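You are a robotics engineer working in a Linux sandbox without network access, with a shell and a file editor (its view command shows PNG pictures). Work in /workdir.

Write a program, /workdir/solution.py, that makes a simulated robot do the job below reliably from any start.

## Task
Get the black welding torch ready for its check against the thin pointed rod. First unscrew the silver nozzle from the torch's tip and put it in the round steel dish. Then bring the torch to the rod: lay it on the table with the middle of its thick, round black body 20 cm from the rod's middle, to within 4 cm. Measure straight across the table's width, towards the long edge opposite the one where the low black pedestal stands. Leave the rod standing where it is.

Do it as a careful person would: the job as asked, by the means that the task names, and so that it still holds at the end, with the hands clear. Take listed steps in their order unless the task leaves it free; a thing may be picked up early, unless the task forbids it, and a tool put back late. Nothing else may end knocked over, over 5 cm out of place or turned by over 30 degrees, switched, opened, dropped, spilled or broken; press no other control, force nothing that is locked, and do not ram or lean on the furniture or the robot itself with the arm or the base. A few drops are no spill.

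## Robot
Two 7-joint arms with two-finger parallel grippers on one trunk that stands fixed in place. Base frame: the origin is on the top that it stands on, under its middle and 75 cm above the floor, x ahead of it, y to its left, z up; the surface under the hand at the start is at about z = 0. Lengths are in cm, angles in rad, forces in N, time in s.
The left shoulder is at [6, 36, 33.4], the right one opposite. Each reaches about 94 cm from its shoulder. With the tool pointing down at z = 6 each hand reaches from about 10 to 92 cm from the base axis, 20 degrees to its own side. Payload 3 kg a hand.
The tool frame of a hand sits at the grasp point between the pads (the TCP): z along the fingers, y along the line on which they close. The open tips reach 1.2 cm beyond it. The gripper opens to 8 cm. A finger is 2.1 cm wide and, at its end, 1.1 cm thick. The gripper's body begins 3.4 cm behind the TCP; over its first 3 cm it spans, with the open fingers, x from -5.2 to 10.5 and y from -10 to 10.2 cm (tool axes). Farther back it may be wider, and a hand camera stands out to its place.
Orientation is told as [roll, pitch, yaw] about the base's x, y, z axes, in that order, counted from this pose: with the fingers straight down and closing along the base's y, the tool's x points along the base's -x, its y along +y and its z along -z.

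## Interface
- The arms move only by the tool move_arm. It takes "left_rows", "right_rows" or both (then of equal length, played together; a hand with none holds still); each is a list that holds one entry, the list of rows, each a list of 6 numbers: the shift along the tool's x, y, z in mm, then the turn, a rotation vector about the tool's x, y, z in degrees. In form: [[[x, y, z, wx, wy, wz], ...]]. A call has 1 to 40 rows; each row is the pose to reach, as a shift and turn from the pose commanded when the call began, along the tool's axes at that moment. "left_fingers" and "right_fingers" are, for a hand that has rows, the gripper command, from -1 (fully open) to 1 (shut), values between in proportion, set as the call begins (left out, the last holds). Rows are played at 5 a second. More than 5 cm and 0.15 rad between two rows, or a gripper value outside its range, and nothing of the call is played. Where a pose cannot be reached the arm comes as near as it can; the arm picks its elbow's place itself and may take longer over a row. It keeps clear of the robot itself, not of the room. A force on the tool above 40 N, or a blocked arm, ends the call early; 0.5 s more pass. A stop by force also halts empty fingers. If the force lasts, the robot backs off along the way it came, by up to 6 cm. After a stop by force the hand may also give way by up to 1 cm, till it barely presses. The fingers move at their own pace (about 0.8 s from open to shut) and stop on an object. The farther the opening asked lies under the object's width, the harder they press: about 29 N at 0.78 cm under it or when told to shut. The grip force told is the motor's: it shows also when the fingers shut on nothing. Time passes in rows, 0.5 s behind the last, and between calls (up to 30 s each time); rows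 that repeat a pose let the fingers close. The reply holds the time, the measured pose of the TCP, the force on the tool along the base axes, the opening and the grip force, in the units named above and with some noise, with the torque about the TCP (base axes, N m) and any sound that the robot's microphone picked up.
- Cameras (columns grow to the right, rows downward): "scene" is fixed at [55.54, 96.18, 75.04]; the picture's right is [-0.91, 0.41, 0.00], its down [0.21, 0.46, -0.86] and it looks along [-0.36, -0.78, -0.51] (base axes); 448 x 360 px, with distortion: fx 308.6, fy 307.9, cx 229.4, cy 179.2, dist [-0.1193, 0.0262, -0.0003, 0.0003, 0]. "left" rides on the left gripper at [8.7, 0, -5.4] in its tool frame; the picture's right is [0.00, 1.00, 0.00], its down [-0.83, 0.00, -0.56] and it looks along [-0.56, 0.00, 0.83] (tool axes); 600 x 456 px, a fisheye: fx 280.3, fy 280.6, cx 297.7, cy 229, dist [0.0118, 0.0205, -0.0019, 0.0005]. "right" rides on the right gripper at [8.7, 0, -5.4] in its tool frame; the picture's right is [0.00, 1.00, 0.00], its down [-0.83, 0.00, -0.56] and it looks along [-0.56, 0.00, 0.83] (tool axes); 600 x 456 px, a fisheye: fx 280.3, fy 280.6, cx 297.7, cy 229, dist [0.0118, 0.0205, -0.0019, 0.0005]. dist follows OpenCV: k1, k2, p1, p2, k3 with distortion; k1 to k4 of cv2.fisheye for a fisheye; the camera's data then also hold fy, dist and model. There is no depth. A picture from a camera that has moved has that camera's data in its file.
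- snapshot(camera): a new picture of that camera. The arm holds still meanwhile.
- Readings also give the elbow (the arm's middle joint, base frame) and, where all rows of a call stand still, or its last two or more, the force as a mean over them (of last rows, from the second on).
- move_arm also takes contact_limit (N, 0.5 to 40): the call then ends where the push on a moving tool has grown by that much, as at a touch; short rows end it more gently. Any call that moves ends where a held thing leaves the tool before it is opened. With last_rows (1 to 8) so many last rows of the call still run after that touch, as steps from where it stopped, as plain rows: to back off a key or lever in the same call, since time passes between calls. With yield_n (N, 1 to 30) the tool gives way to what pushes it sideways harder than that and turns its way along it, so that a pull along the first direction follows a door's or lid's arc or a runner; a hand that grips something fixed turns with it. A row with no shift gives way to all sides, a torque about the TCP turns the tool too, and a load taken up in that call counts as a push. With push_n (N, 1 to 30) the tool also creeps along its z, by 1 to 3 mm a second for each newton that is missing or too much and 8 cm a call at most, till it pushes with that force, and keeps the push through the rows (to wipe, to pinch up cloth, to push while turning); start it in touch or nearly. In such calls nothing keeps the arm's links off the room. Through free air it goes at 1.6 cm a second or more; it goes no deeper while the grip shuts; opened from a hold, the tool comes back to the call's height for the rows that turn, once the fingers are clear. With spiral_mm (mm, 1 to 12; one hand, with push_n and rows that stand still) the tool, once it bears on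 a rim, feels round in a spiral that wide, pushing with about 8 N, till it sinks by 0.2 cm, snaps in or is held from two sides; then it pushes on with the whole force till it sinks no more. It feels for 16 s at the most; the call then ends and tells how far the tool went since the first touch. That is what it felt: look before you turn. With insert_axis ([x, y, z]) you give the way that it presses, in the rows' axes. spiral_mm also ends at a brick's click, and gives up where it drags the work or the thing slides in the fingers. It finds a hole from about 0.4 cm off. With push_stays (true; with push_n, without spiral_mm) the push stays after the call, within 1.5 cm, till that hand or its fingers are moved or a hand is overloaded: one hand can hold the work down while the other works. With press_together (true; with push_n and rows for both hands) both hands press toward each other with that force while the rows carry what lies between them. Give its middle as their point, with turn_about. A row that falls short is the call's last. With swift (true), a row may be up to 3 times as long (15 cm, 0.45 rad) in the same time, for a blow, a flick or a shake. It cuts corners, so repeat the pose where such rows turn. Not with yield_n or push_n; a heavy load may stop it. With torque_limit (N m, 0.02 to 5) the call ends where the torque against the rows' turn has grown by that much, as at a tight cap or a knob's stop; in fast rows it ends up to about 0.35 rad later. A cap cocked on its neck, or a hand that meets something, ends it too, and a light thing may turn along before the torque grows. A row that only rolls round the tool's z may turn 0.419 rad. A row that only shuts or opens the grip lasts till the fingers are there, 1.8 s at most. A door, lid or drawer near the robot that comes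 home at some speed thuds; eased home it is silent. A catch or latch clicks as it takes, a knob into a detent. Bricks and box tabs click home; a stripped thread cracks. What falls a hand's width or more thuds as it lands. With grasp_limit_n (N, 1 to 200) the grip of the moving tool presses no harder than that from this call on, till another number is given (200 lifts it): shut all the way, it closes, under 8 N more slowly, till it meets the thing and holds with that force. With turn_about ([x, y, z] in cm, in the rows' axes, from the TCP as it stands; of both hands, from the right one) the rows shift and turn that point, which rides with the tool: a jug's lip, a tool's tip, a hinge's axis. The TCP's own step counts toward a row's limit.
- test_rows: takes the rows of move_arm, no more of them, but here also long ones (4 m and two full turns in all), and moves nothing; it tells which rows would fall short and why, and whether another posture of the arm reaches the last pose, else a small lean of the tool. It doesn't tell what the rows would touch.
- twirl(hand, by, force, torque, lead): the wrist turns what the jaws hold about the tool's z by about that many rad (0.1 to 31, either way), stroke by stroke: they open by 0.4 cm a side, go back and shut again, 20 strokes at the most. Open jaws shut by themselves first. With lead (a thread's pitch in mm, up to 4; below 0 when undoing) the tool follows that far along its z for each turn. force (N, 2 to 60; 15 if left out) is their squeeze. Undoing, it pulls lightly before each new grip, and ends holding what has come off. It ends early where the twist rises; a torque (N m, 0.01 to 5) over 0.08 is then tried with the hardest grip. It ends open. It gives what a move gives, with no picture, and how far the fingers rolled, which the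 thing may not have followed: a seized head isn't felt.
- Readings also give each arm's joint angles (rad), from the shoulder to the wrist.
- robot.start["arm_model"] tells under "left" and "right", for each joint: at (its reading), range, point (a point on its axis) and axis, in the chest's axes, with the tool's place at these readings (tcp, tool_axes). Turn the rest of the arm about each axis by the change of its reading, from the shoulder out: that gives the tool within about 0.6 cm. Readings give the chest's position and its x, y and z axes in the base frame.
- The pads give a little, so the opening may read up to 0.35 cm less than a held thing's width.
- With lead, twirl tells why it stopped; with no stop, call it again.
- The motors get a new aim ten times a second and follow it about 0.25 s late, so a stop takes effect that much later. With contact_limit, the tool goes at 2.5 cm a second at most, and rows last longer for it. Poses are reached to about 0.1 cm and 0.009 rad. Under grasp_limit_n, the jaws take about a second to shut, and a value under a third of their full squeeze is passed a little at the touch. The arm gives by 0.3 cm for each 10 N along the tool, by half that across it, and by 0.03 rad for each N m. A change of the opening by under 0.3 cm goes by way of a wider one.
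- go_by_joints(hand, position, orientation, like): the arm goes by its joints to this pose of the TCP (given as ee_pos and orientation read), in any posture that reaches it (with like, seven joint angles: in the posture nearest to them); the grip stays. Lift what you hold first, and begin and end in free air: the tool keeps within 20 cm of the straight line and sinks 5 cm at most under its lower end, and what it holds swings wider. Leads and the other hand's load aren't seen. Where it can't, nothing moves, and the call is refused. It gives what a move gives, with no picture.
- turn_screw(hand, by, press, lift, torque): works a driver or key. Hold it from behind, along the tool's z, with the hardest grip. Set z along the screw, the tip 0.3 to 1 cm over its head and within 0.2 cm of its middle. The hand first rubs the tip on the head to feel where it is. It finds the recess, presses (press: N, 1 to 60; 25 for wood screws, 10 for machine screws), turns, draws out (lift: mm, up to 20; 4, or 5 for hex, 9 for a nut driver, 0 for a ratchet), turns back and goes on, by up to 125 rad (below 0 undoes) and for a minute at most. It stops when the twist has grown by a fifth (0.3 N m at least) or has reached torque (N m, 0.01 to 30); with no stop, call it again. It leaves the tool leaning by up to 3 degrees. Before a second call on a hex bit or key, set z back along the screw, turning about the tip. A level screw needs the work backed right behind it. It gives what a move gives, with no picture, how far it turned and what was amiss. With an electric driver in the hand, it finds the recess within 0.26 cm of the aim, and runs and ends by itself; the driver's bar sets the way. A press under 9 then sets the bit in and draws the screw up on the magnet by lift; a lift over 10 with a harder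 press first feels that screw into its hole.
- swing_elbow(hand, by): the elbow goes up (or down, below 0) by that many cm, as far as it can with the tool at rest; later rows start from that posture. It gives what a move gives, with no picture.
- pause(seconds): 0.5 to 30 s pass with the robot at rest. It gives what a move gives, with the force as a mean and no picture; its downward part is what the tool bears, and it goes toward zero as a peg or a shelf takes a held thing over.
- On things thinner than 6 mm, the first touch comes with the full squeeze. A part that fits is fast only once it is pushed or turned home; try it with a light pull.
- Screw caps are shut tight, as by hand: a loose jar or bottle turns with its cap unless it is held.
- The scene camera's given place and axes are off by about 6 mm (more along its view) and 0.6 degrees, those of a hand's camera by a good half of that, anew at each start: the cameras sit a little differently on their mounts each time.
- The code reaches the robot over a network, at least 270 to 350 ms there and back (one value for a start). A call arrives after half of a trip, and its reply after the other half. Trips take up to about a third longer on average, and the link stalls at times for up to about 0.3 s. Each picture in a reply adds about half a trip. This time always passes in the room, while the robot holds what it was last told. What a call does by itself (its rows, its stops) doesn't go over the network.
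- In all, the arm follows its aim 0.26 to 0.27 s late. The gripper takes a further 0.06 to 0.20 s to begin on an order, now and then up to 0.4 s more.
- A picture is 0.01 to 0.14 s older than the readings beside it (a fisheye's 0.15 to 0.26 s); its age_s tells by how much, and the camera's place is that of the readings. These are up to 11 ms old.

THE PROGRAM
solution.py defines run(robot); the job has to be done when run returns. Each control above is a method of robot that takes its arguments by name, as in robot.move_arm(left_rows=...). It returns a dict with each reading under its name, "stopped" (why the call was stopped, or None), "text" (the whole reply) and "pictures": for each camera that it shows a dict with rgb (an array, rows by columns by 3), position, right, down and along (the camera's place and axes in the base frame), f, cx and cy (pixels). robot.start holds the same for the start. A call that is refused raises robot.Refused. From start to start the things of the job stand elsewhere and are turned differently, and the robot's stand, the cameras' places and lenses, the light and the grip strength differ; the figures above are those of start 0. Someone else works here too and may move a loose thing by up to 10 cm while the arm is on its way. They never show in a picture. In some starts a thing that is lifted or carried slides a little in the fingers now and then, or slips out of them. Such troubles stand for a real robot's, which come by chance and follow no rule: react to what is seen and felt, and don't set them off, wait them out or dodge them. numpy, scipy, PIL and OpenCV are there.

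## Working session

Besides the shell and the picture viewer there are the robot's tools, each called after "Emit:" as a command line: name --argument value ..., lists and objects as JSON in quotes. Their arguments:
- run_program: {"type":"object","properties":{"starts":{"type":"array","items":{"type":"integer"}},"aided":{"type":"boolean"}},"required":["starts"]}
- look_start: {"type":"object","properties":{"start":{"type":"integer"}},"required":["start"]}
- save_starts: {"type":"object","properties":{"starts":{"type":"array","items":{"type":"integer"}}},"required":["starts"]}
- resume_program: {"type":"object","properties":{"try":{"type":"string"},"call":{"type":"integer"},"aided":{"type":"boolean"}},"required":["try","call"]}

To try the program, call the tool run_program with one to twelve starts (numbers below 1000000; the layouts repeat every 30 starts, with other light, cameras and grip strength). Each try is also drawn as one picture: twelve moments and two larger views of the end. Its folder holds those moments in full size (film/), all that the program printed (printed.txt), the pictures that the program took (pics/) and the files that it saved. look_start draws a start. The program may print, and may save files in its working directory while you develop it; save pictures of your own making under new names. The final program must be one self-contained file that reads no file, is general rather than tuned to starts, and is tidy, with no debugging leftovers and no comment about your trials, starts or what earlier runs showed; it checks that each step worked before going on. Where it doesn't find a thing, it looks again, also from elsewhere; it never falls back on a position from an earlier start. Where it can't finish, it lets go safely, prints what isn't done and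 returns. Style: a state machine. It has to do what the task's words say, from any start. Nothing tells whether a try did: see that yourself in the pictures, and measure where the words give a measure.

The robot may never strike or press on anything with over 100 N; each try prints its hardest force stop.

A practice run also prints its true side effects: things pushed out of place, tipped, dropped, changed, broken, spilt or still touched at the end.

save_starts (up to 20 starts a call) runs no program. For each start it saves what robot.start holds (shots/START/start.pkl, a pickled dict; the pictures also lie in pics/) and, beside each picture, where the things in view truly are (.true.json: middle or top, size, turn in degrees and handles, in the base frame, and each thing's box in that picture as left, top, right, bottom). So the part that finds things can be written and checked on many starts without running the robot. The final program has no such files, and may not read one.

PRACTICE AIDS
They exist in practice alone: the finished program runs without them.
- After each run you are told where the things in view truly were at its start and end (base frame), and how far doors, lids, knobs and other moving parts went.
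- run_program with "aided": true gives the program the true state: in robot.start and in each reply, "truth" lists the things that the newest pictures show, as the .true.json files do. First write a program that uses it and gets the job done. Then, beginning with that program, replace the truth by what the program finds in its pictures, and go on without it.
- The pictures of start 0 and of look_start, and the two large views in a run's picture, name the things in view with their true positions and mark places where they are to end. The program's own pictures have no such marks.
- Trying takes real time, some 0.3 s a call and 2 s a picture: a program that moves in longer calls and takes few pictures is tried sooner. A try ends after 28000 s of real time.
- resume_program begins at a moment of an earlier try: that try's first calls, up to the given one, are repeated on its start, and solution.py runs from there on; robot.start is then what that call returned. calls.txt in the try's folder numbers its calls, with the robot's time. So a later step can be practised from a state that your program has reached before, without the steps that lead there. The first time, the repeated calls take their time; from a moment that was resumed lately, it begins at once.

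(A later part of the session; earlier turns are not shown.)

```bash
cd /workdir; cat src/d_move.py
```

```text
# ---------------------------------------------------------------- moving

HOLD = 0.2 * Z, axes([-np.sin(1.01), 0, -np.cos(1.01)], -Z)
CARRY_HEIGHT, MOST_LEAN = 10.5, 0.3
# The torch is laid down with its neck raised by this much, so that its body touches first.
NECK_RAISE = 0.06
# The room that each sphere of the carried torch and of its hand is to keep from the things.
MARGINS = np.repeat([2.2, 1.0], [len(TORCH_SHAPE), len(HAND_SHAPE)])
STANCE_SCALE = stance_of(1, 1, 1.3, heading=18, tilt=18, lean=18)


class Arms:
    """The two arms with their cameras and latest readings."""

    def __init__(self, robot):
        self.robot, self.readings, self.rng = robot, robot.start, np.random.default_rng(0)
        self.chains, self.mounts, self.mounting_errors = {}, {}, {}
        for hand in HANDS:
            picture, tool = robot.start["pictures"][hand], self.pose(hand)
            self.chains[hand] = Chain(robot.start["arm_model"][hand], robot.start["chest position"])
            self.mounts[hand] = compose(inverse(tool), (picture["position"], axes(picture["along"], picture["right"])))
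            self.mounting_errors[hand] = mounting_error(picture, tool)

    def read(self, hand, name):
        return np.array(self.readings[f"{hand}_{name}"], float)

    def pose(self, hand):
        return self.read(hand, "ee_pos"), Rotation.from_euler("xyz", self.read(hand, "orientation")).as_matrix() @ TOOL_DOWN

    def shape(self, hand):
        return self.chains[hand].shape(self.read(hand, "joint angles")[None])[0]

    def grips(self, hand):
        """Whether the fingers are shut on anything."""
        return self.read(hand, "gripper_width") > 0.8 and self.read(hand, "grip_force") > 5

    def holds(self, hand, width, within=0.45):
        return self.grips(hand) and abs(self.read(hand, "gripper_width") - width) < within

    def wait(self, seconds):
        self.readings = self.robot.pause(seconds=seconds)

    def look(self, camera, masked=HANDS):
        """A new view, blind where the masked arms are."""
        picture = self.robot.snapshot(camera=camera)["pictures"][camera]
        if camera in HANDS:
            picture = dict(picture, position=picture["position"] + self.pose(camera)[1] @ self.mounting_errors[camera])
        return View(picture, [sphere for hand in masked for sphere in self.shape(hand) if sphere[3] > 2.5])

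    def aim(self, hand, eye, target, down):
        """The hand's pose at which its camera looks from eye at target, with the picture's lower edge towards down."""
        along = np.subtract(target, eye)
        return compose((np.array(eye, float), axes(along, np.cross(down, along))), inverse(self.mounts[hand]))

    def play(self, hand, rows, opening=None, **options):
        """Play rows of shifts (cm) and turns (rad) in the tool's axes; tells why they were stopped, if so."""
        if opening is not None:
            options[f"{hand}_fingers"] = 1 - opening / 4
        self.readings = self.robot.move_arm(**{f"{hand}_rows": in_robot_units(rows)}, **options)
        return self.readings["stopped"]

    def grip(self, hand, opening):
        """Shut or open the fingers; as a stop by force halts them, an opening is then ordered once more."""
        if self.play(hand, np.zeros((5, 6)), opening) and opening > 0:
            self.play(hand, np.zeros((5, 6)), opening)

    def rows(self, hand, poses):
        position, rotation = self.pose(hand)
        return [[*(p - position) @ rotation, *turn_between(rotation, r)] for p, r in poses]

    def refusal(self, hand, path):
        """The index of the first pose of the path that the robot says it would not reach, if there is one."""
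        reply = self.robot.test_rows(**{f"{hand}_rows": in_robot_units(self.rows(hand, path))})["text"]
        DBG('test', reply[:14], reply[reply.find('('):][:70])
        short = re.search(r"row (\d+)", reply)
        return int(short[1]) - 1 if short else None

    def probe(self, hand, path, length=2.5, angle=0.12, **options):
        """Move along a path; tells why it was stopped, if so."""
        poses = steps([self.pose(hand), *path], length, angle)
        for first in range(0, len(poses), 40):
            stopped = self.play(hand, self.rows(hand, poses[first:first + 40]), **options)
            if stopped:
                return stopped
        miss = np.array(self.rows(hand, poses[-1:])[0])
        if np.linalg.norm(miss[:3]) > 2 or np.linalg.norm(miss[3:]) > 0.1:
            raise Trouble(f"the {hand} arm fell short of its way")
        return None

    def move(self, hand, path, **options):
        """Move along a path that should be free."""
        stopped = self.probe(hand, path, **options)
        if stopped:
            raise Trouble(f"the {hand} arm was stopped: {stopped}")

    def bear_down(self, hand, push):
        """Go up or down until the table pushes about this hard on the hand; the longer it takes, the less exactly."""
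        for count in range(30):
            missing = push - self.read(hand, "force")[2]
            if abs(missing) < 2 + count / 8:
                return
            DBG('  bear', self.read(hand, "force"), self.pose(hand)[0])
            shift = -Z * np.clip(0.03 * missing, -0.4, 0.4) @ self.pose(hand)[1]
            if self.play(hand, [[*shift, 0, 0, 0]] * 3):
                return
        raise Trouble(f"the {hand} hand's load does not come to rest on the table")

    def back_off(self, hand, obstacles):
        """Draw the hand into free air, backwards or upwards, by the way with the most room that it can follow."""
        start, obstacles = self.pose(hand), [*obstacles, *TRUNK, *as_capsules(self.shape(OTHER[hand]))]
        if start[0][2] > 20 and gaps(put(start, HAND_SHAPE), obstacles).min() > 4:
            return
        outward = unit((start[0] - self.shape(hand)[0, :3]) * FLAT)
        outs = [shifted(start, 12 * unit(way)) for way in (-start[1][:, 2], Z - start[1][:, 2], Z, Z + 0.7 * outward)]
        paths = [[out, shifted(out, Z * max(0, 22 - out[0][2]))] for out in outs]

        def crowding(path):
            return sum(np.exp(-gaps(put(pose, HAND_SHAPE), obstacles).min()) for pose in steps([start, *path], 1, 1))

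        DBG('back off', hand, [round(float(crowding(path)), 1) for path in paths])
        paths.sort(key=crowding)
        for path in paths + [path[:1] for path in paths]:
            if self.refusal(hand, path) is None and not self.probe(hand, path, length=0.5, contact_limit=10):
                return
        if gaps(put(self.pose(hand), HAND_SHAPE), obstacles).min() < 0:
            raise Trouble(f"the {hand} hand cannot be drawn back")

    def reach(self, hand, paths, obstacles, passed=(), costs=None):
        """Go by the joints to the start of the path that the arm can follow best, and tell its index.

        What is passed is avoided on the way to the start only, and an arm that is in a tight spot may leave it.
        Costs count against the paths.
        """
        chain, now, tries = self.chains[hand], self.read(hand, "joint angles"), 16
        obstacles = [*obstacles, *TRUNK, *as_capsules(self.shape(OTHER[hand]))]
        seeds = np.vstack([now, chain.home + self.rng.normal(size=(tries - 1, 7)) * [0.6, 0.3, 0.6, 0.3, 0.7, 0.4, 1.3]])
        stations = [[np.repeat(part, tries, 0) for part in zip(*poses)] for poses in zip(*paths)]
        first, margin = chain.solve(stations[0], np.tile(seeds, (len(paths), 1)), 50)
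        shares = np.linspace(0, 1, 15)[:, None, None] ** 1.4
        postures = now + shares * (first - now)
        room = np.array([chain.room(q, [*obstacles, *passed]) for q in postures])
        room = (room + np.maximum(1 - room[0], 0) * (1 - shares[..., 0]))[1:].min(0)
        track = np.stack([chain.forward(q)[0] for q in postures])
        detour = (np.maximum(np.linalg.norm(track - track[0] - shares * (track[-1] - track[0]), axis=2).max(0) - 18, 0)
                  + np.maximum(track[[0, -1], :, 2].min(0) - track[..., 2].min(0) - 4, 0))
        q = first
        for station in stations[1:]:
            q, slack = chain.solve(station, q, 14)
            margin, room = np.minimum(margin, slack), np.minimum(room, chain.room(q, obstacles))
        index = np.arange(len(q)) // tries
        score = np.minimum(margin, 0.5) + np.minimum(room, 5) / 10 - 0.06 * np.linalg.norm(first - now, axis=1)
        score -= 0.05 * detour + (0 if costs is None else np.take(costs, index))
        good = [k for k in np.argsort(-score) if margin[k] > 0.03 and room[k] > 0]
        unlike = [k for n, k in enumerate(good) if all(abs(first[k] - first[other]).max() > 0.3 for other in good[:n])]
        for best in unlike[:10]:
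            position, rotation = paths[index[best]][0]
            orientation = Rotation.from_matrix(rotation @ TOOL_DOWN).as_euler("xyz")
            DBG('reach', hand, int(index[best]), 'margin %.2f room %.1f' % (margin[best], room[best]), now, first[best])
            try:
                self.readings = self.robot.go_by_joints(hand=hand, position=position.tolist(),
                                                        orientation=orientation.tolist(), like=first[best].tolist())
            except self.robot.Refused:
                continue
            if self.readings["stopped"]:
                raise Trouble(f"the {hand} arm was stopped: {self.readings['stopped']}")
            return index[best]
        DBG('no way', np.sort(margin)[-3:], np.sort(room)[-3:], np.sort(np.minimum(margin * 10, room))[-3:])
        raise NoWay(f"the {hand} arm finds no free way")


def in_robot_units(rows):
    return [(np.array(rows) * np.repeat([10, 180 / np.pi], 3)).tolist()]


def holding(stance, off=0.0, along=0.0):
    """The pose of the hand that holds the torch by its nut in this stance, or is so far off it and along its neck."""
    return compose(torch_at(stance - stance_of(roll=stance[..., 5])), shifted(HOLD, [off, 0, along]))


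def carried(stance):
    """Spheres round the torch in this stance and round the hand that holds it."""
    return np.concatenate([put(torch_at(stance), TORCH_SHAPE), put(holding(stance), HAND_SHAPE)], -2)


def hand_path(way):
    """The poses, in short steps, of the hand that takes the torch along a way of stances."""
    return [holding(stance) for stance in sample(way, int(leg_lengths(way).sum() / 1.8) + 1, 1)]


def crosswise(nozzle, angle, back=0.0, out=0.0):
    """The pose of a hand across the nozzle, turned about it by angle from above, drawn back and moved out along it."""
    middle, axis = nozzle
    rotation = turn(axis * angle) @ axes(axis * axis[2] - Z, axis)
    return middle + out * axis - back * rotation[:, 2], rotation


def from_above(point, axis, height, tilt=0.0):
    """The pose of the left hand so high over a point, its x along axis or tilted up from that.

    Near its own foot the arm has to lean outward, the more the higher it is.
    """
    away = (point - LEFT_FOOT) * FLAT
    lean = np.clip((33 - np.linalg.norm(away)) / 22, 0, 0.65) * min(1, 0.4 + height / 14)
    down = unit(axis * np.tan(tilt) - unit(away) * np.tan(lean) - Z)
    return point - down * height, axes(down, axis)


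class CarryPlanner:
    """Plans how the right hand carries the torch, by breeding ways that are drawn at random.

    A way is an array of stances: the start, one above it, three in free air, one just over the end, and the end.
    """

    def __init__(self, arms, table, things, start, cost, blocked):
        self.arms, self.table, self.things, self.start, self.cost = arms, table, things, start, cost
        self.trunk, self.blocked, self.refused = TRUNK + as_capsules(arms.shape("left")[::2]), blocked, []
        shoulder, elbow = arms.shape("left")[[0, 5], :3]
        self.left_arm = [(LEFT_FOOT, shoulder, 0), (shoulder, elbow, 0)]
        lift = carried(np.linspace(start, start + stance_of(z=max(CARRY_HEIGHT - start[2], 0)), 5))
        self.first_rooms = [gaps(lift, capsules).min(0) - 0.2 for capsules in (self.trunk, things)]

    def room(self, stances, spare=0.0):
        """The room round the torch and the hand, beyond what is wanted; near the start, what they have there will do."""
        spheres, gone = carried(stances), np.linalg.norm((stances - self.start)[..., None, :2], axis=-1)
        from_trunk, from_things = (np.minimum(first + gone / 4, wanted)
                                   for first, wanted in zip(self.first_rooms, (np.expand_dims(spare, -1), MARGINS)))
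        return np.min([(gaps(spheres, self.trunk) - from_trunk).min(-1), (gaps(spheres, self.things) - from_things).min(-1),
                       gaps(put(holding(stances), SHY_SHAPE[:2]), [(LEFT_FOOT, LEFT_FOOT + 12 * Z, 0.6)]).min(-1),
                       self.table.inside(spheres[..., :len(TORCH_SHAPE), :3]).min(-1) + 15 * spare - 1,
                       self.table.inside(stances[..., :3]) - 6], 0)

    def doubt(self, stances):
        """How likely ways through these stances are to fail: near the left arm, or near stances that failed lately."""
        nearness = -gaps(put(holding(stances), SHY_SHAPE), self.left_arm).min((-1, -2))
        apart = [np.linalg.norm((stances - failed) * STANCE_SCALE, axis=-1).min(-1)
                 for failed in self.blocked + self.refused[-12:]]
        return 0.8 * np.maximum(nearness, 0) + sum(2 * np.exp(-(d / 5) ** 2) + np.exp(-(d / 15) ** 2) for d in apart)

    def rate(self, ways, count):
        """Each way's score, judged at so many stances, and whether it is free and within the arm's reach."""
        stances = sample(ways[:, 1:], count)
        to_go = np.linalg.norm(stances[..., :3] - ways[:, -1:, :3], axis=-1)
        room = self.room(stances, np.minimum(to_go / 8, 1.5))
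        tightest = room.min(1)
        crowding = (3 * np.exp(-np.maximum(tightest, 0)) + 6 * np.maximum(0.2 - tightest, 0)
                    + 3 * np.exp(-room.clip(-3) / 3).mean(1))
        over_things = gaps(put(torch_at(stances), TORCH_SHAPE[::3]) * [1, 1, 0, 1], self.things).min((1, 2)) < 1.2
        q, margin = np.tile(self.arms.read("right", "joint angles"), (len(ways), 1)), np.inf
        for station in stances.transpose(1, 0, 2):
            q, slack = self.arms.chains["right"].solve(holding(station), q, 3)
            margin = np.minimum(margin, slack)
        strain = 6 * np.exp(-8 * np.maximum(margin, 0)) - 30 * np.minimum(margin, 0)
        effort = 0.015 * leg_lengths(ways).sum(1) + 0.1 * ways[..., 2].max(1) + 4 * abs(ways[:, -1, 6])
        cost = crowding + over_things + strain + effort + self.doubt(stances) + self.cost(ways[:, -1])
        return -cost, (tightest > 0) & (margin > 0.02)

    def complete(self, free, ends):
        """The ways through these free stances to these ends."""
        start = np.broadcast_to(self.start, ends.shape)
        ends[:, 6] = np.clip(ends[:, 6], -MOST_LEAN, MOST_LEAN)
        ends[:, 4] = 0 if is_standing(ends[0]) else resting_tilt(ends[:, 5:].sum(1)) - NECK_RAISE
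        ways = np.stack([start, start, *free.transpose(1, 0, 2), ends + stance_of(z=1), ends], 1)
        ways[:, 1:4, 2] = np.maximum(ways[:, 1:4, 2], CARRY_HEIGHT)
        ways[:, 2:4, 6] = np.clip(ways[:, 2:4, 6], -MOST_LEAN, MOST_LEAN)
        ways[:, 2:4, 4] = np.clip(ways[:, 2:4, 4], 0, resting_tilt(ways[:, 2:4, 5:].sum(-1)))
        ways[:, 4, 2], ways[:, 4, 4:] = np.maximum(ways[:, 4, 2], ends[:, 2] + 3.5), ends[:, 4:]
        return ways

    def draw(self, goal, count):
        rng, many = self.arms.rng, 10 * count
        spread = 12 * rng.random(many) ** 2
        ends = goal + rng.uniform(-1, 1, (many, 7)) * stance_of(spread, spread, heading=np.pi)
        ends[:, 6] = rng.choice([-MOST_LEAN, 0, MOST_LEAN], many)
        merit = np.minimum(self.room(ends), 1) * 3 - self.doubt(ends[:, None]) - self.cost(ends) + rng.gumbel(size=many)
        ends = ends[np.argsort(-merit)[:count]]
        swing = (ends[:, 3] - self.start[3] + np.pi) % (2 * np.pi) - np.pi
        ends[:, 3] = self.start[3] + swing - 2 * np.pi * np.sign(swing) * (rng.random(count) < abs(swing) / 12)
        shares = np.minimum(np.sort(rng.uniform(0.1, 1.1, (count, 3, 7)), 1) + [[0], [0], [1]], 1)
        free = self.start + (ends - self.start)[:, None] * shares
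        wildness = rng.random((count, 1, 1))
        free += rng.normal(size=free.shape) * stance_of(20, 20, heading=0.6, tilt=0.4) * [[1], [1], [0.3]] * wildness
        free[..., 2] += rng.uniform(0, 55, (count, 3)) * wildness[..., 0] ** 2
        return self.complete(free, ends)

    def select(self, ways, score, count, alike):
        """The best ways, with no more than so many that are alike in their height and their end's heading."""
        ways = ways[np.argsort(-score)]
        kind = np.round(ways[:, -1, 3] / 0.6) + 0.5 * (ways[..., 2].max(1) > 22)
        return ways[np.tril(kind == kind[:, None]).sum(1) <= alike][:count]

    def breed(self, ways, generations):
        rng = self.arms.rng
        for count in np.linspace(30, 12, generations).astype(int):
            parents = self.select(ways, self.rate(ways, rng.integers(22, 30))[0], count, 3)
            ways = np.repeat(parents, 300 // count, 0)
            noise = rng.normal(size=ways.shape) * rng.uniform(0.1, 1.3, (len(ways), 1, 1)) * (rng.random(ways.shape) < 0.35)
            free = ways[:, 2:5] + noise[:, 2:5] * stance_of(5, 5, 5, heading=0.3, tilt=0.3, lean=0.1) * [[1], [1], [0.6]]
            ends = ways[:, -1] + noise[:, -1] * stance_of(0.7, 0.7, heading=0.12, lean=0.1)
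            ways = np.vstack([parents, self.complete(free, ends)])
        return ways

    def plan(self, goal):
        """A free way that ends near the goal and that the robot says it can follow."""
        for _ in range(10):
            ways = self.breed(self.draw(goal, 1500), 16)
            for _ in range(7):
                ways = self.breed(ways, 7)
                score, good = self.rate(ways, 100)
                DBG('carry', ways[score.argmax(), 2:5, :5].round(1).tolist(), ways[score.argmax(), -1], 'score', score.max(), good.sum())
                if not good.any():
                    self.refused.append(ways[score.argmax(), -1])
                    continue
                way = ways[good][score[good].argmax()]
                stances = np.vstack([sample(way[:5], 32, 1), sample(way[4:], 6, 1)])
                refused = self.arms.refusal("right", [holding(stance) for stance in stances])
                if refused is None:
                    return way
                self.refused.append(stances[refused:refused + 3].mean(0))
        raise NoWay("there is no free way for the torch")


def leg_lengths(ways):
    return np.linalg.norm(np.diff(ways, axis=-2) * STANCE_SCALE, axis=-1) + 1e-6


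def sample(ways, count, crowding=1.3):
    """So many stances along each of the ways, closer together towards the end."""
    legs = leg_lengths(ways)[..., None, :]
    marks = legs.sum(-1, keepdims=True) * (1 - np.linspace(1, 0, count + 1)[1:, None] ** crowding)
    return ways[..., :1, :] + np.clip((marks - legs.cumsum(-1)) / legs + 1, 0, 1) @ np.diff(ways, axis=-2)
```

View /workdir/runs/098_start791/film.png

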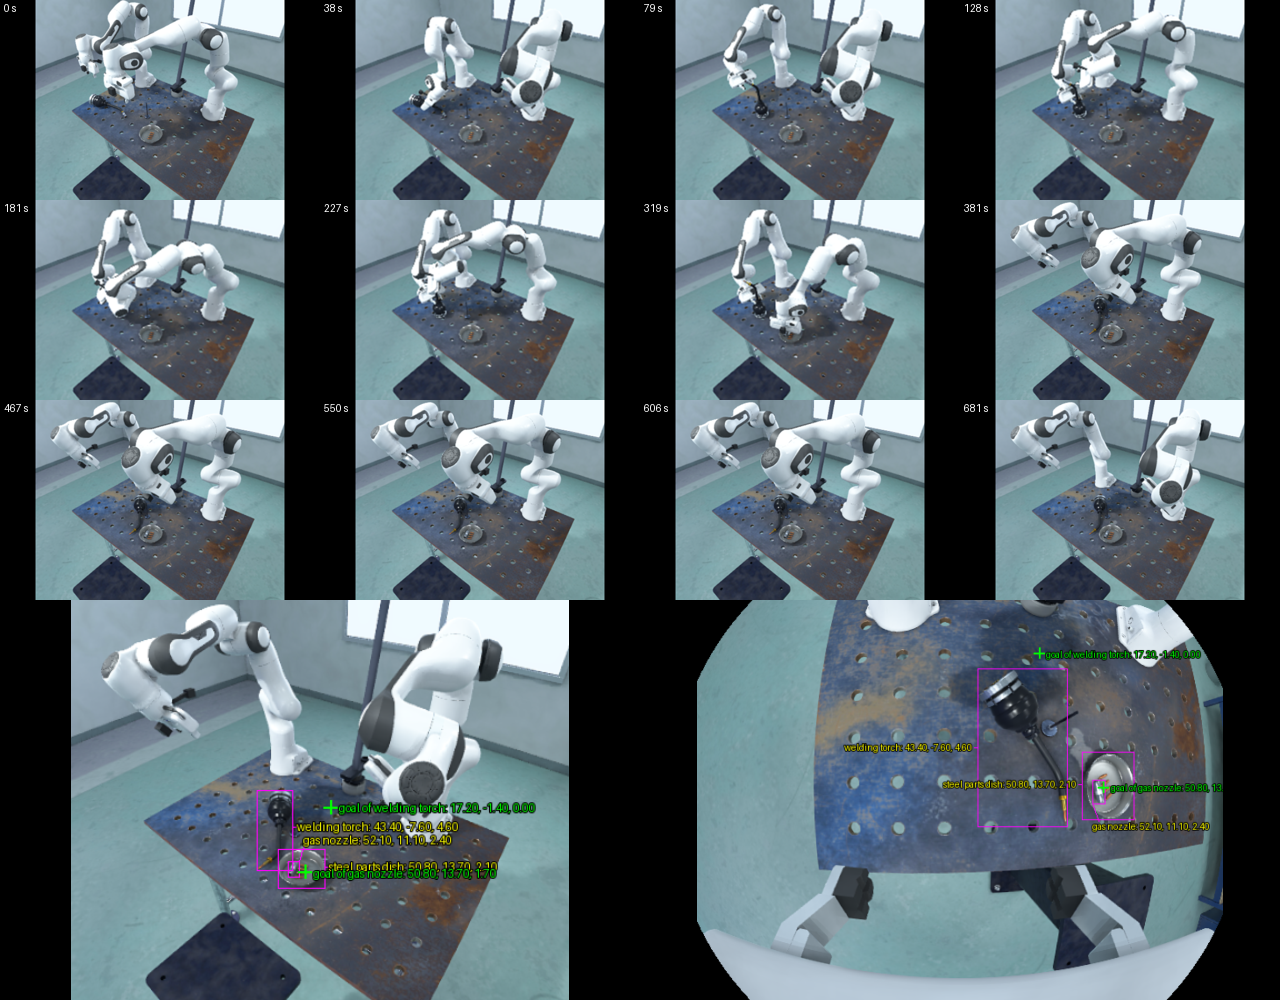

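```bash
cd /workdir; cat dev/retake.py; echo ------; cat dev/dbg.py; echo ------; cat dev/x_relay.py; echo -----; cat /tmp/ed.py; echo ----; cat build.py; ls dev
```

```text
exec(open('dev/lg.py').read()); exec(open('dev/lay.py').read())
import re,os,collections
def DBG(*a): pass
start=pickle.load(open('shots/1/start.pkl','rb'))
class Fake:
    Refused=RuntimeError
    def __init__(s): s.start=start
    def go_by_joints(s,hand,position,orientation,like):
        r=dict(s.arms.readings); r[hand+'_joint angles']=like; r[hand+'_ee_pos']=position; r[hand+'_orientation']=orientation; r['stopped']=None; return r
    def test_rows(s,**k): return {'text':'every row is ok'}
def newjob(l):
    f=Fake(); J=Job(f); f.arms=J.arms; rod,dish,top,yaw=LAYOUTS_HERE[l]
    J.rod,J.dish=np.array([*rod,0.]),np.array([*dish,0.]); J.table=Table(np.array([*top,0.]),-level(np.radians(yaw+90))); return J
def drops():
    rng=np.random.default_rng(1); out=[]
    for d in sorted(glob.glob('runs/068_*')+glob.glob('runs/071_*')+glob.glob('runs/070_*')):
        s=open(d+'/log.txt').read(); l=int(d.split('start')[1])%30
        if '== lay_torch' not in s: continue
        s=s[s.index('== lay_torch'):]; s=s[:s.index('lifted')] if 'lifted' in s else s
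        m=re.findall(r'carry (\[\[.*\]\]) \[(.*?)\]',s)
        if not m: continue
        free=np.array(eval(m[-1][0])); end=np.array(m[-1][1].split(),float)
        way=np.array([standing(48,-19,1.5,1.42)]+[[*f,1.42,0] for f in free]+[end])
        for st in sample(way,6,1)[:-1]:
            p=st[:3]+level(st[3])*rng.uniform(0,11)*(1-st[4]/1.76)*1.5+rng.normal(size=3)*2
            out.append((l,lying(p[0],p[1],st[3]+rng.normal()*0.3,1.42*rng.choice([1,-1]))))
    return out
if __name__=='__main__':
  C=collections.Counter()
  for l,t in drops():
    J=newjob(l); J.torch=t
    if gaps(put(torch_at(t),TORCH_SHAPE),[(J.rod,J.rod+Z*13,0.8)]+J.things()[1:]+TRUNK).min()<0: C['collides']+=1; continue
    res={}
    for hand in HANDS:
        J=newjob(l); J.torch=t
        J.face(OTHER[hand],PARKING); J.face(hand,LOOKOUTS[0][1]); r0=J.arms.readings
        col=np.array([6,36*(1 if hand=='right' else -1),0.]); sh,el=J.arms.shape(OTHER[hand])[[0,5],:3]
        for name,leans,aw,rod in (('now',[0],((20,7),(9,0),(0,0)),2.0),('lean',[0,-.3,.3],((20,7),(9,0),(0,0)),1.0),('short',[0,-.3,.3],((14,2),(9,0),(0,0)),1.0)):
            J.arms.readings=r0
            ch=[t+stance_of(roll=-a,lean=a) for a in leans]
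            paths=[[holding(s,*a) for a in aw] for s in ch]
            paths=[p for p in paths if min(gaps(put(q,SHY_SHAPE),[(col,sh,0),(sh,el,0)]).min() for q in p)>-1]
            try:
                if not paths: raise NoWay()
                J.arms.reach(hand,paths,[(J.rod,J.rod+Z*ROD_HEIGHT,rod)]+J.things()[1:],J.torch_shape()); res[hand,name]=1
            except NoWay: res[hand,name]=0
    C['n']+=1
    for k,v in res.items(): C[k]+=v
    for name in ('now','lean','short'): C['either',name]+=max(res['left',name],res['right',name])
    if not res['right','now']: print(l,t[[0,1,3]].round(1),'miss %.1f'%J.miss(),[res[k] for k in sorted(res)],flush=True)
  print(sorted(res)); print(C)
------


# ---- development hooks
import pickle, time as _time, traceback
np.set_printoptions(precision=2, suppress=True, linewidth=200)
_LOG = open('log.txt', 'w')
_print = print
def print(*a, **k): _print(*a, file=_LOG, flush=True, **k)
_S = {'views': [], 'truth': {}, 'arms': None, 'seen': {}}
def DBG(*a):
    print('   ', *[round(float(x), 2) if isinstance(x, (float, np.floating)) else x for x in a])
def _truth(r):
    for t in r.get('truth') or []:
        if t['name'] in ('welding torch', 'steel parts dish', 'thin pointed rod', 'gas nozzle'):
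            c = np.array(t.get('centre', t.get('top'))); o = _S['truth'].get(t['name'])
            if o is None or np.linalg.norm(np.array(o.get('centre', o.get('top'))) - c) > 0.6:
                print('      TRUE', t['name'], c, t.get('yaw'), t.get('tilt'))
                _S['truth'][t['name']] = t
class _Spy:
    def __init__(s, robot): s._r = robot; s.start = robot.start; s.Refused = robot.Refused; s.n = 0; _truth(robot.start)
    def __getattr__(s, name):
        def f(**kw):
            s.n += 1
            try: r = getattr(s._r, name)(**kw)
            except s._r.Refused as e:
                print('    REFUSED', s.n, name, str(e)[:200]); raise
            if r.get('stopped'): print('    stop', s.n, name, r['stopped'][:90])
            for l in r['text'].split('\n'):
                if 'sound' in l.lower() or 'hear' in l.lower(): print('    SOUND', s.n, l[:150])
            if 'left_force' in r: _S.setdefault('calls', []).append((s.n, name, {k: v for k, v in r.items() if k not in ('pictures', 'text', 'truth')}))
            if name == 'snapshot':
                _truth(r); a = _S['arms']
                _S['views'].append(dict(n=s.n, state=_S.get('state'), camera=kw['camera'], picture=r['pictures'][kw['camera']], truth=r.get('truth'),
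                                        readings={k: v for k, v in a.readings.items() if k not in ('pictures', 'text', 'truth', 'arm_model')}, errors=a.mounting_errors))
            return r
        return f
def _wrap(name):
    f = getattr(Job, name)
    def g(self, *a, **k):
        _S['state'] = name; _S['arms'] = self.arms
        print('==', name, 'call', self.arms.robot.n, 't', self.arms.readings['clock'])
        return f(self, *a, **k)
    g.__name__ = name
    setattr(Job, name, g)
_src = [n for n in Job.__dict__ if callable(Job.__dict__[n])]
for _n in _src[_src.index('survey'):]:
    if _n != 'go_on': _wrap(_n)
MOST_TROUBLES = 4
_run = run
def run(robot):
    try: _run(_Spy(robot))
    except Exception as e:
        print(traceback.format_exc()[-1200:]); _print('EXC', repr(e))
    _LOG.close(); _print(''.join(l[:110].rstrip() + '\n' for l in open('log.txt') if any(w in l for w in ('Trouble:', '  check ', 'SOUND', 'Not done', 'MODE')))[-700:])
    pickle.dump(dict(views=_S['views'], calls=_S.get('calls'), arm_model=robot.start.get('arm_model')), open('log.pkl', 'wb'))
------
GOOD_ENOUGH = 0
-----
def sub(f,a,b,n=1):
    f='/workdir/'+f; s=open(f).read(); assert s.count(a)>=1,(f,a); open(f,'w').write(s.replace(a,b,n))
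def cut(f,a,b,new):
    f='/workdir/'+f; s=open(f).read(); i=s.index(a); j=s.index(b,i+1); open(f,'w').write(s[:i]+new+s[j:])
A,B,C,D,E,G='src/a_base.py','src/b_body.py','src/c_see.py','src/d_move.py','src/e_job.py','dev/dbg.py'
----
import sys,re,glob
s=''.join(open(f).read() for f in sorted(glob.glob('src/*.py')))
if 'final' in sys.argv: s=''.join(l for l in s.splitlines(True) if not l.strip().startswith('DBG('))
else: s+=open('dev/dbg.py').read()
for a in sys.argv[1:]:
    if a.endswith('.py'): s+='\n'+open(a).read()
open('solution.py','w').write(s); compile(s,'solution.py','exec'); print(len(s.splitlines()),'lines')
dbg.py
e1.py
e10.py
e11.py
e12.py
e13.py
e14.py
e15.py
e16.py
e17.py
e18.py
e19.py
e2.py
e20.py
e21.py
e22.py
e23.py
e24.py
e25.py
e26.py
e27.py
e28.py
e29.py
e3.py
e30.py
e31.py
e32.py
e4.py
e5.py
e6.py
e7.py
e8.py
e9.py
early.py
ends.py
endview.py
ev.py
f1.py
f2.py
f3.py
f4.py
f5.py
foot.py
foot2.py
g1.py
g2.py
h1.py
k1.py
k2.py
k3.py
kin.py
lay.py
lg.py
lib0.py
m1.py
m2.py
mklay.py
modes.py
n1.py
p1.py
p10.py
p11.py
p12.py
p2.py
p3.py
p4.py
p5.py
p6.py
p7.py
p8.py
p9.py
pick.py
retake.py
s_spike.py
sm.py
t1.py
t10.py
t11.py
t12.py
t13.py
t14.py
t2.py
t3.py
t4.py
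t5.py
t6.py
t7.py
t8.py
t9.py
tru.py
tt.py
up.py
v1.py
w1.py
w2.py
w3.py
wrist.py
x1.py
x2.py
x_map.py
x_relay.py
x_spike.py
x_wrist.py
xb.sh
```

```bash
cd /workdir; cat src/c_see.py | sed -n 1,354p
```

```text
# ---------------------------------------------------------------- seeing

class View:
    """A picture that can be asked for its light and colour at points in the room; unseen points give NaN."""

    def __init__(self, picture, hidden=()):
        self.picture, self.eye = picture, np.array(picture["position"], float)
        self.axes = np.array([picture["right"], picture["down"], picture["along"]], float)
        rgb = cv2.GaussianBlur(picture["rgb"].astype(np.float32), (0, 0), 0.7)
        red, green, blue = np.log(rgb + 10).transpose(2, 0, 1)
        self.layers = {"light": np.log(rgb.mean(2) + 10), "green": green - (red + blue) / 2, "warm": red - blue}
        greenish = np.maximum(self.layers["green"] - np.quantile(self.layers["green"], 0.3), 0)
        self.layers["dull"] = 5 * greenish - self.layers["light"]
        blind = np.zeros(red.shape, np.uint8)
        if picture["model"] == "fisheye":
            rows, columns = np.indices(blind.shape)
            blind[np.hypot(columns - picture["cx"], rows - picture["cy"]) > 1.1 * picture["f"]] = 1
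        for *centre, radius in hidden:
            distance, pixel = np.linalg.norm(centre - self.eye), self.project(np.array(centre))
            if distance > 1.5 * radius and pixel[0] > -1e3:
                cv2.circle(blind, tuple(int(v) for v in pixel), int(picture["f"] * radius / distance), 1, -1)
        for layer in self.layers.values():
            layer[blind > 0] = np.nan

    def project(self, points):
        x, y, z = np.moveaxis((points - self.eye) @ self.axes.T, -1, 0)
        k, r = self.picture["dist"], np.hypot(x, y) + 1e-9
        angle = np.arctan2(r, z)
        if self.picture["model"] == "fisheye":
            s, widest = angle ** 2, 1.5
            scale = angle * (1 + s * (k[0] + s * (k[1] + s * (k[2] + s * k[3])))) / r
        else:
            s, widest = np.tan(np.minimum(angle, 1.0)) ** 2, 1.0
            scale = np.sqrt(s) * (1 + s * (k[0] + s * (k[1] + s * k[4]))) / r
        pixel = np.stack([self.picture["f"] * x * scale + self.picture["cx"],
                          self.picture["fy"] * y * scale + self.picture["cy"]], -1)
        return np.where(angle[..., None] < widest, pixel, -1e4)

    def at(self, layer, points):
        return self.sample(self.layers[layer], points)

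    def sample(self, image, points):
        pixels = self.project(points).astype(np.float32)
        shape = pixels.shape[:-1]
        pixels = pixels.reshape(shape[0], -1, 2)
        return cv2.remap(image, pixels, None, cv2.INTER_LINEAR, borderValue=np.nan).reshape(shape)


def soft(contrast, full):
    """A contrast as a vote between -1 and 1; what is not seen does not vote."""
    return np.nan_to_num(np.tanh(contrast / full))


def grid(centre, half, step):
    """Points on the table's plane, in rows along x and columns along y."""
    x, y = (np.arange(-h, h + step / 2, step) for h in np.broadcast_to(half, 2))
    return np.dstack([*np.meshgrid(x, y, indexing="ij"), np.zeros((len(x), len(y)))]) + np.asarray(centre) * FLAT


def peaks(score, points, count, apart):
    """The best places in a map of scores, with their scores."""
    score, found = score.copy(), []
    for _ in range(count):
        best = np.unravel_index(score.argmax(), score.shape)
        found.append((points[best], score[best]))
        score[np.linalg.norm(points - points[best], axis=-1) < apart] = -np.inf
    return found


class Table:
    """The table top: its middle, and the level direction across it that leads away from the pedestal."""

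    def __init__(self, middle, across):
        self.middle, self.across, self.along = middle, across, np.cross(Z, across)

    def inside(self, points):
        """How far points lie within the table's edge."""
        offset = points - self.middle
        return np.minimum(TABLE_HALF_WIDTH - abs(offset @ self.across), TABLE_HALF_LENGTH - abs(offset @ self.along))

    def points(self, step):
        x, y, _ = np.moveaxis(grid(np.zeros(3), (TABLE_HALF_WIDTH, TABLE_HALF_LENGTH), step), -1, 0)
        return self.middle + x[..., None] * self.across + y[..., None] * self.along


def find_table(views):
    """Fit the top's rectangle against the green floor, then look for the dark pedestal beyond its long edges."""
    points = grid(20 * X, 110, 1.0)
    floors, lights = [], []
    for view in views:
        green, light = view.at("green", points), view.at("light", points)
        seen = np.clip(green[np.isfinite(green)] * 400 + 100, 0, 255).astype(np.uint8)
        split = (cv2.threshold(seen, 0, 255, cv2.THRESH_OTSU)[0] - 100) / 400
        floors.append(np.tanh((green - split) / 0.03))
        lights.append(light - np.median(light[green > split]))
    floor = np.nan_to_num(np.fmax.reduce(floors)).astype(np.float32)
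    x, y, _ = np.moveaxis(grid(np.zeros(3), 80, 1.0), -1, 0)
    best = (-np.inf, None, None)
    for angle in np.arange(0, np.pi, np.pi / 180):
        u, v = x * np.cos(angle) + y * np.sin(angle), y * np.cos(angle) - x * np.sin(angle)
        beyond = np.maximum(abs(u) - TABLE_HALF_WIDTH, abs(v) - TABLE_HALF_LENGTH)
        band = (np.clip(beyond, -1, 1) * np.clip(6 - abs(beyond), 0, 1)).astype(np.float32)
        middle, score = peaks(cv2.filter2D(floor, -1, band / abs(band).sum()), points, 1, 1)[0]
        best = max(best, (score, middle, angle), key=lambda fit: fit[0])
    score, middle, angle = best
    u, v = ((points - middle) @ level(angle + k) for k in (0, np.pi / 2))
    dark = sum(cv2.erode(((light < -0.8) & (floor < 0.5)).astype(np.uint8), np.ones((7, 7))).astype(float)
               for light, floor in zip(lights, floors))
    ahead, behind = (dark[(abs(side * u - TABLE_HALF_WIDTH - 22) < 22) & (abs(v) < TABLE_HALF_LENGTH)].sum()
                     for side in (1, -1))
    DBG('table', round(float(score), 2), ahead, behind)
    if score < 0.4 or max(ahead, behind) < 2 * min(ahead, behind) + 30:
        return None
    return Table(middle, level(angle) * (-1 if ahead > behind else 1))


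def find_rod(views, points):
    """The foot of a thin dark upright line that the views agree on; points is a grid with steps of 0.4."""
    def votes(view, feet, full):
        line = feet[..., None, :] + np.linspace(2, ROD_HEIGHT - 1, 8)[:, None] * Z
        sight = line - view.eye
        side = unit(np.cross(Z, sight)) * np.maximum(0.8, np.linalg.norm(sight, axis=-1, keepdims=True) / 90)
        flanks = np.minimum(view.at("light", line + side), view.at("light", line - side))
        return soft(flanks - view.at("light", line), full).mean(-1).astype(np.float32)

    maps = [cv2.GaussianBlur(cv2.dilate(votes(view, points, 0.2).clip(0) ** 2, np.ones((3, 3))), (0, 0), 1.0) ** 0.5
            for view in views]
    foot = best_fit(peaks(np.mean(maps, 0), points, 2, 6), 0.35, 1.15)
    if foot is None:
        return None
    near_views = [view for view in views if view.picture["model"] == "fisheye"]
    return climb(lambda feet: sum(votes(view, feet, 1.0) for view in near_views), foot, FLAT * 0.3)[0]


def best_fit(fits, least, lead):
    """The best of these fits, if its score is high enough and far enough ahead of the next one's."""
    (_, second), (best, score) = sorted(fits, key=lambda fit: fit[1])[-2:]
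    DBG('  fit', best, score, second)
    return best if score > least and score > lead * second else None


def clear_spots(points, radius, capsules):
    """Those of the points round which a ball of this radius keeps off the capsules."""
    spots = points.reshape(-1, 3)
    return spots[gaps(np.column_stack([spots, np.full(len(spots), radius)]), capsules) > 0]


def find_dish(views, points, step):
    """The middle of a bright round rim that the views agree on; points is a grid with this step."""
    around = level(np.arange(0, 2 * np.pi, np.pi / 18))

    def score(middles, reach):
        rim = [(middles[:, None] + around * DISH_RADIUS + Z * DISH_RIM, -around[None])]
        return np.mean([edge_votes(view, "light", rim, reach, 0.25).mean(1) for view in views], 0)

    spots = clear_spots(points, DISH_RADIUS - 2, TRUNK)
    return best_fit([climb(lambda trials: score(trials, 0.4), spot, FLAT * 0.5)
                     for spot, _ in peaks(score(spots, 1.3 * step), spots, 3, 8)], 0.35, 1.3)


# The black part's outline: height along the torch's z, radius, and the radius's slope.
OUTLINE = np.array([[z, 0.9, 0] for z in np.arange(1.8, 10.5, 1.2)] + [
    [0.6, 1.8, 0], [-0.8, 1.8, 0], [-2.2, 2.85, -0.4], [-3.0, 3.5, -1.0], [-3.5, 3.95, -0.8], [-4.0, 4.3, -0.6],
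    [-4.5, 4.55, -0.4], [-5.5, 4.85, -0.15], [-6.5, 4.9, 0], [-8.3, 4.5, 0.2], [-9.2, 4.25, 0.3]])
BENT_OUTLINE = [[d, 0.9, 0] for d in (2.0, 2.8, 3.6)]
SILVER_RINGS = ((9.6, 4.2), (11.3, 4.6))
BRASS_RING = (4.2, 5.1)
NOZZLE_OUTLINE = [[d, 1.0, 0] for d in (5.6, 6.4, 7.2, 8.0, 8.8)]
LOOSE_OUTLINE = [[d, 1.0, 0] for d in np.linspace(-2, 2, 5)]
NOZZLE_PLACE = 2.9
PAD_CORNER = (1.0, 4.85, -0.52)


def sideways(eye, origin, axis):
    """For axes through origins: the eye's height along them, its distance from them, and the way to it and across."""
    height = ((eye - origin) * axis).sum(-1, keepdims=True)
    toward = eye - origin - height * axis
    return height, np.linalg.norm(toward, axis=-1, keepdims=True), unit(toward), np.cross(axis, unit(toward))


def contour(eye, origin, axis, profile):
    """Where a turned shape's outline lies as seen from the eye, and the outward normals there."""
    height, radius, slope = np.tile(np.asarray(profile, float), (2, 1)).T[..., None]
    origin, axis = origin[:, None], axis[:, None]
    eye_height, distance, toward, across = sideways(eye, origin, axis)
    cosine = np.clip((radius - slope * (height - eye_height)) / distance, -1, 1)
    radial = cosine * toward + np.sqrt(1 - cosine ** 2) * np.repeat([[1], [-1]], len(profile), 0) * across
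    return origin + height * axis + radius * radial, unit(radial - slope * axis)


def facing(eye, origin, axis, height, radius):
    """Three points on the eye's side of a ring, and the axis at each."""
    _, _, toward, across = sideways(eye, origin[:, None], axis[:, None])
    angle = np.array([[-0.6], [0.0], [0.6]])
    points = (origin + height * axis)[:, None] + radius * (np.cos(angle) * toward + np.sin(angle) * across)
    return points, np.broadcast_to(axis[:, None], points.shape)


def edge_votes(view, layer, parts, reach, full):
    """For each edge point of the parts, the vote that the layer rises along its normal."""
    points, normals = (np.concatenate(column, 1) for column in zip(*parts))
    return soft(view.at(layer, points + normals * reach) - view.at(layer, points - normals * reach), full)


def brass_votes(view, bend, tip, reach):
    """The votes that the brass ring behind the nozzle begins and ends where it should."""
    (low, normal), (high, _) = (facing(view.eye, bend, tip, d, 1.0) for d in BRASS_RING)
    return edge_votes(view, "warm", [(low, normal), (high, -normal)], min(reach, 0.4), 0.5)


def torch_score(view, poses, reach):
    """How well the view shows the torch at each of these poses: black outline, silver rings and brass ring."""
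    origin, rotation = poses
    neck, bend, tip = rotation[..., 2], origin + rotation @ BEND, rotation @ NOZZLE_AXIS
    parts = [contour(view.eye, origin, neck, OUTLINE), contour(view.eye, bend, tip, BENT_OUTLINE)]
    parts += [facing(view.eye, origin, -neck, depth, radius) for depth, radius in SILVER_RINGS]
    return np.hstack([edge_votes(view, "light", parts, reach, 0.3), brass_votes(view, bend, tip, reach)]).mean(1)


def fit_torch(views, stance, reaches):
    """The stance, near the given one, at which the views show the torch at rest; and its score."""
    for reach in reaches:
        stance, score = climb(lambda trials: np.mean([torch_score(view, torch_at(trials), reach) for view in views], 0),
                              stance, stance_of(1, 1, heading=0.4 if is_standing(stance) else 0.07) * reach)
    return stance, score


def find_torch(views, points):
    """The stance of the lying or standing torch: a dark ball with a thin dark neck running out of it."""
    around, spots = level(np.arange(0, 2 * np.pi, np.pi / 8)), clear_spots(points, BODY_RADIUS - 1, TRUNK)
    total = 0
    for view in views:
        middle = spots[:, None] + Z * BODY_RADIUS
        sight = unit(middle - view.eye)
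        right = unit(np.cross(sight, view.axes[1]))
        rays = around[:, :1] * right + around[:, 1:2] * np.cross(sight, right)
        total = total + soft(view.at("light", middle + rays * 5.8) - view.at("light", middle + rays * 3.6), 0.4).mean(-1)
    fits = []
    for middle, _ in peaks(total, spots, 3, 8):
        near, headings = np.linspace(-2.4, 2.4, 5), np.arange(0, 2 * np.pi, 0.08)
        x, y, heading = (part.ravel() for part in np.meshgrid(middle[0] + near, middle[1] + near, headings))
        kinds = lying(x, y, heading, LYING_ROLL), lying(x, y, heading, -LYING_ROLL), standing(x, y, heading, LYING_ROLL)
        rough = [trials[sum(torch_score(view, torch_at(trials), 0.8) for view in views).argmax()] for trials in kinds]
        fits.append(max((fit_torch(views, stance, (0.8, 0.45)) for stance in rough), key=lambda fit: fit[1]))
    stance = best_fit(fits, 0.3, 1.0)
    if stance is None or is_standing(stance):
        return stance
    fits = [fit_torch(views, lying(*stance[[0, 1, 3]], side * roll), (0.8, 0.45, 0.3))
            for side in (1, -1) for roll in (LYING_ROLL, *ROLLED_OVER)]
    DBG('  rolls', np.array([score for _, score in fits]))
    return max(fits, key=lambda fit: fit[1] - 0.08 * abs(fit[0][5]))[0]


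def find_nozzle(views, spots):
    """The middle and axis of the loose nozzle at one of the spots on the table: a short bright bar that is not green."""
    def score(trials, reach):
        middle, axis = trials[:, :3], level(trials[:, 3])
        ends = axis[:, None] * [[1], [-1]]
        faces = middle[:, None] + ends * NOZZLE_LENGTH / 2, ends
        votes = [edge_votes(view, "dull", [contour(view.eye, middle, axis, LOOSE_OUTLINE), faces], reach, 0.4)
                 for view in views]
        return np.sort(np.mean(votes, 0), 1) @ np.linspace(2, 0, 12) / 12

    around = level(np.arange(0, 2 * np.pi, np.pi / 6))
    outer, inner = (spots[:, None] + radius * around for radius in (3.2, 0.5))
    blobs = sum(soft(view.at("dull", outer) - view.at("dull", inner), 0.4).mean(1) for view in views)
    fits = []
    for spot, _ in peaks(blobs, spots, 12, 3):
        trials = bars(grid(spot, 1.2, 0.6).reshape(-1, 3) + Z * spot[2])
        fits.append(climb(lambda trials: score(trials, 0.5), trials[score(trials, 0.7).argmax()], [0.3, 0.3, 0, 0.15]))
    best = max(fits, key=lambda fit: fit[1])
    best = best_fit([best] + [fit for fit in fits if np.linalg.norm((fit[0] - best[0])[:2]) > 3] + [(None, 0)], 0.36, 1.25)
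    return None if best is None else (best[:3], level(best[3]))


def bars(middles):
    """Rows of x, y, z and heading: each of the middles with every heading."""
    return np.array([[*middle, heading] for middle in middles for heading in np.arange(0, np.pi, 0.15)])


def find_nozzle_in_dish(views, dish):
    """The middle and axis of the nozzle in the dish: a streaky bluish bar on the plain floor, beside the copper tips."""
    floor = grid(dish, 4, 0.35).reshape(-1, 3) + Z * (DISH_FLOOR + 1)
    trials = bars(floor[np.linalg.norm((floor - dish) * FLAT, axis=1) < 4.1])
    along, across, _ = grid(np.zeros(3), (2.2, 0.7), 0.45).reshape(-1, 3).T[..., None]
    points = trials[:, None, :3] + along * level(trials[:, 3:]) + across * level(trials[:, 3:] + np.pi / 2)
    cues = []
    for view in views:
        plain, light = view.at("warm", floor[None]), view.layers["light"]
        if unit(view.eye - dish)[2] > 0.8 and np.isfinite(plain).mean() > 0.9:
            warm = view.layers["warm"] - np.nanmedian(plain)
            slope = np.hypot(cv2.Sobel(light, -1, 1, 0), cv2.Sobel(light, -1, 0, 1))
            streaks = cv2.GaussianBlur(np.tanh(0.6 * slope), (0, 0), 1)
            steel = np.minimum(streaks + np.clip(-5 * warm, 0, 1), 1) * (cv2.dilate(warm, np.ones((3, 3))) < 0.15)
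            cues.append(np.nan_to_num(view.sample(steel, points)))
    if not cues:
        return None
    scores = np.sort(np.mean(cues, 0), 1) @ np.linspace(2, 0, len(along)) / len(along)
    best = trials[scores.argmax()]
    DBG('  in dish', best, scores.max(), len(cues))
    return (best[:3], level(best[3])) if scores.max() > 0.47 else None


def fit_nozzle(views, pose):
    """The pose, near the given one, at which the views show the standing torch's neck and nozzle; and its score."""
    def varied(change):
        rotation = turn(change[..., 3:]) @ pose[1]
        return pose[0] + change[..., :3], rotation

    def score(view, poses, reach):
        origin, rotation = poses
        bend, tip = origin + rotation @ BEND, rotation @ NOZZLE_AXIS
        black = [contour(view.eye, origin, rotation[..., 2], OUTLINE[2:8]), contour(view.eye, bend, tip, BENT_OUTLINE)]
        silver = [contour(view.eye, bend, tip, NOZZLE_OUTLINE)]
        return np.hstack([edge_votes(view, "light", black, reach, 0.3), brass_votes(view, bend, tip, reach),
                          abs(edge_votes(view, "light", silver, min(reach, 0.2), 0.3))]).mean(1)

    change = np.zeros(6)
    for reach in (0.9, 0.5, 0.25, 0.12):
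        change, best = climb(lambda trials: np.mean([score(view, varied(trials), reach) for view in views], 0)
                             - 0.01 * ((trials / [1, 1, 0.5, 0.1, 0.1, 0.3]) ** 2).sum(1),
                             change, np.array([0.6, 0.6, 0.4, 0.05, 0.05, 0.2]) * reach)
    return varied(change), best


def free_places(view, dish):
    """The best places for the nozzle beside the copper tips in the dish, as (middle, axis, share of copper there)."""
    floor = grid(dish, DISH_FLOOR_RADIUS, 0.15) + Z * (DISH_FLOOR + 0.35)
    floor = floor[None, np.linalg.norm((floor - dish) * FLAT, axis=-1) < DISH_FLOOR_RADIUS - 0.5]
    warm = view.at("warm", floor)[0]
    copper = np.nan_to_num(np.clip((warm - np.nanmedian(warm) - 0.15) / 0.3, 0, 1))
    outward = level(np.arange(0, 2 * np.pi, np.pi / 36))
    out, beside = ((floor[0] - dish) @ way.T for way in (outward, np.cross(Z, outward)))
    weights = np.exp(-((out - NOZZLE_PLACE) / 1.5) ** 2 - (beside / (0.7 * NOZZLE_LENGTH)) ** 4)
    share = copper @ weights / weights.sum(0)
    DBG('copper', copper.sum(), share.min(), share.max())
    return [(dish + way * NOZZLE_PLACE, np.cross(Z, way), -free) for way, free in peaks(-share, outward, 6, 0.4)]


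def mounting_error(picture, tool):
    """How far a hand's camera sits from its given place, in the tool's axes, judged by the edges of the open pads."""
    view, (x, y, z) = View(picture), PAD_CORNER
    edges = [(x, y, z + d) for d in (0.1, 0.4, 0.7, 1.0, 1.3)] + [(x - d, y, z) for d in (0.15, 0.5, 0.85, 1.2, 1.5)]
    points = np.vstack([edges, np.multiply(edges, [1, -1, 1])])
    outward = np.sign(points) * Y
    error = np.zeros(3)
    for reach in (0.3, 0.12, 0.06):
        error, score = climb(lambda trials: edge_votes(view, "light", [(
            tool[0] + (points - trials[:, None]) @ tool[1].T, (outward @ tool[1].T)[None])], reach, 1.0).mean(1),
            error, np.ones(3) * reach)
    DBG('mount', error, round(float(score), 2))
    return error if score > 0.3 else np.zeros(3)
```

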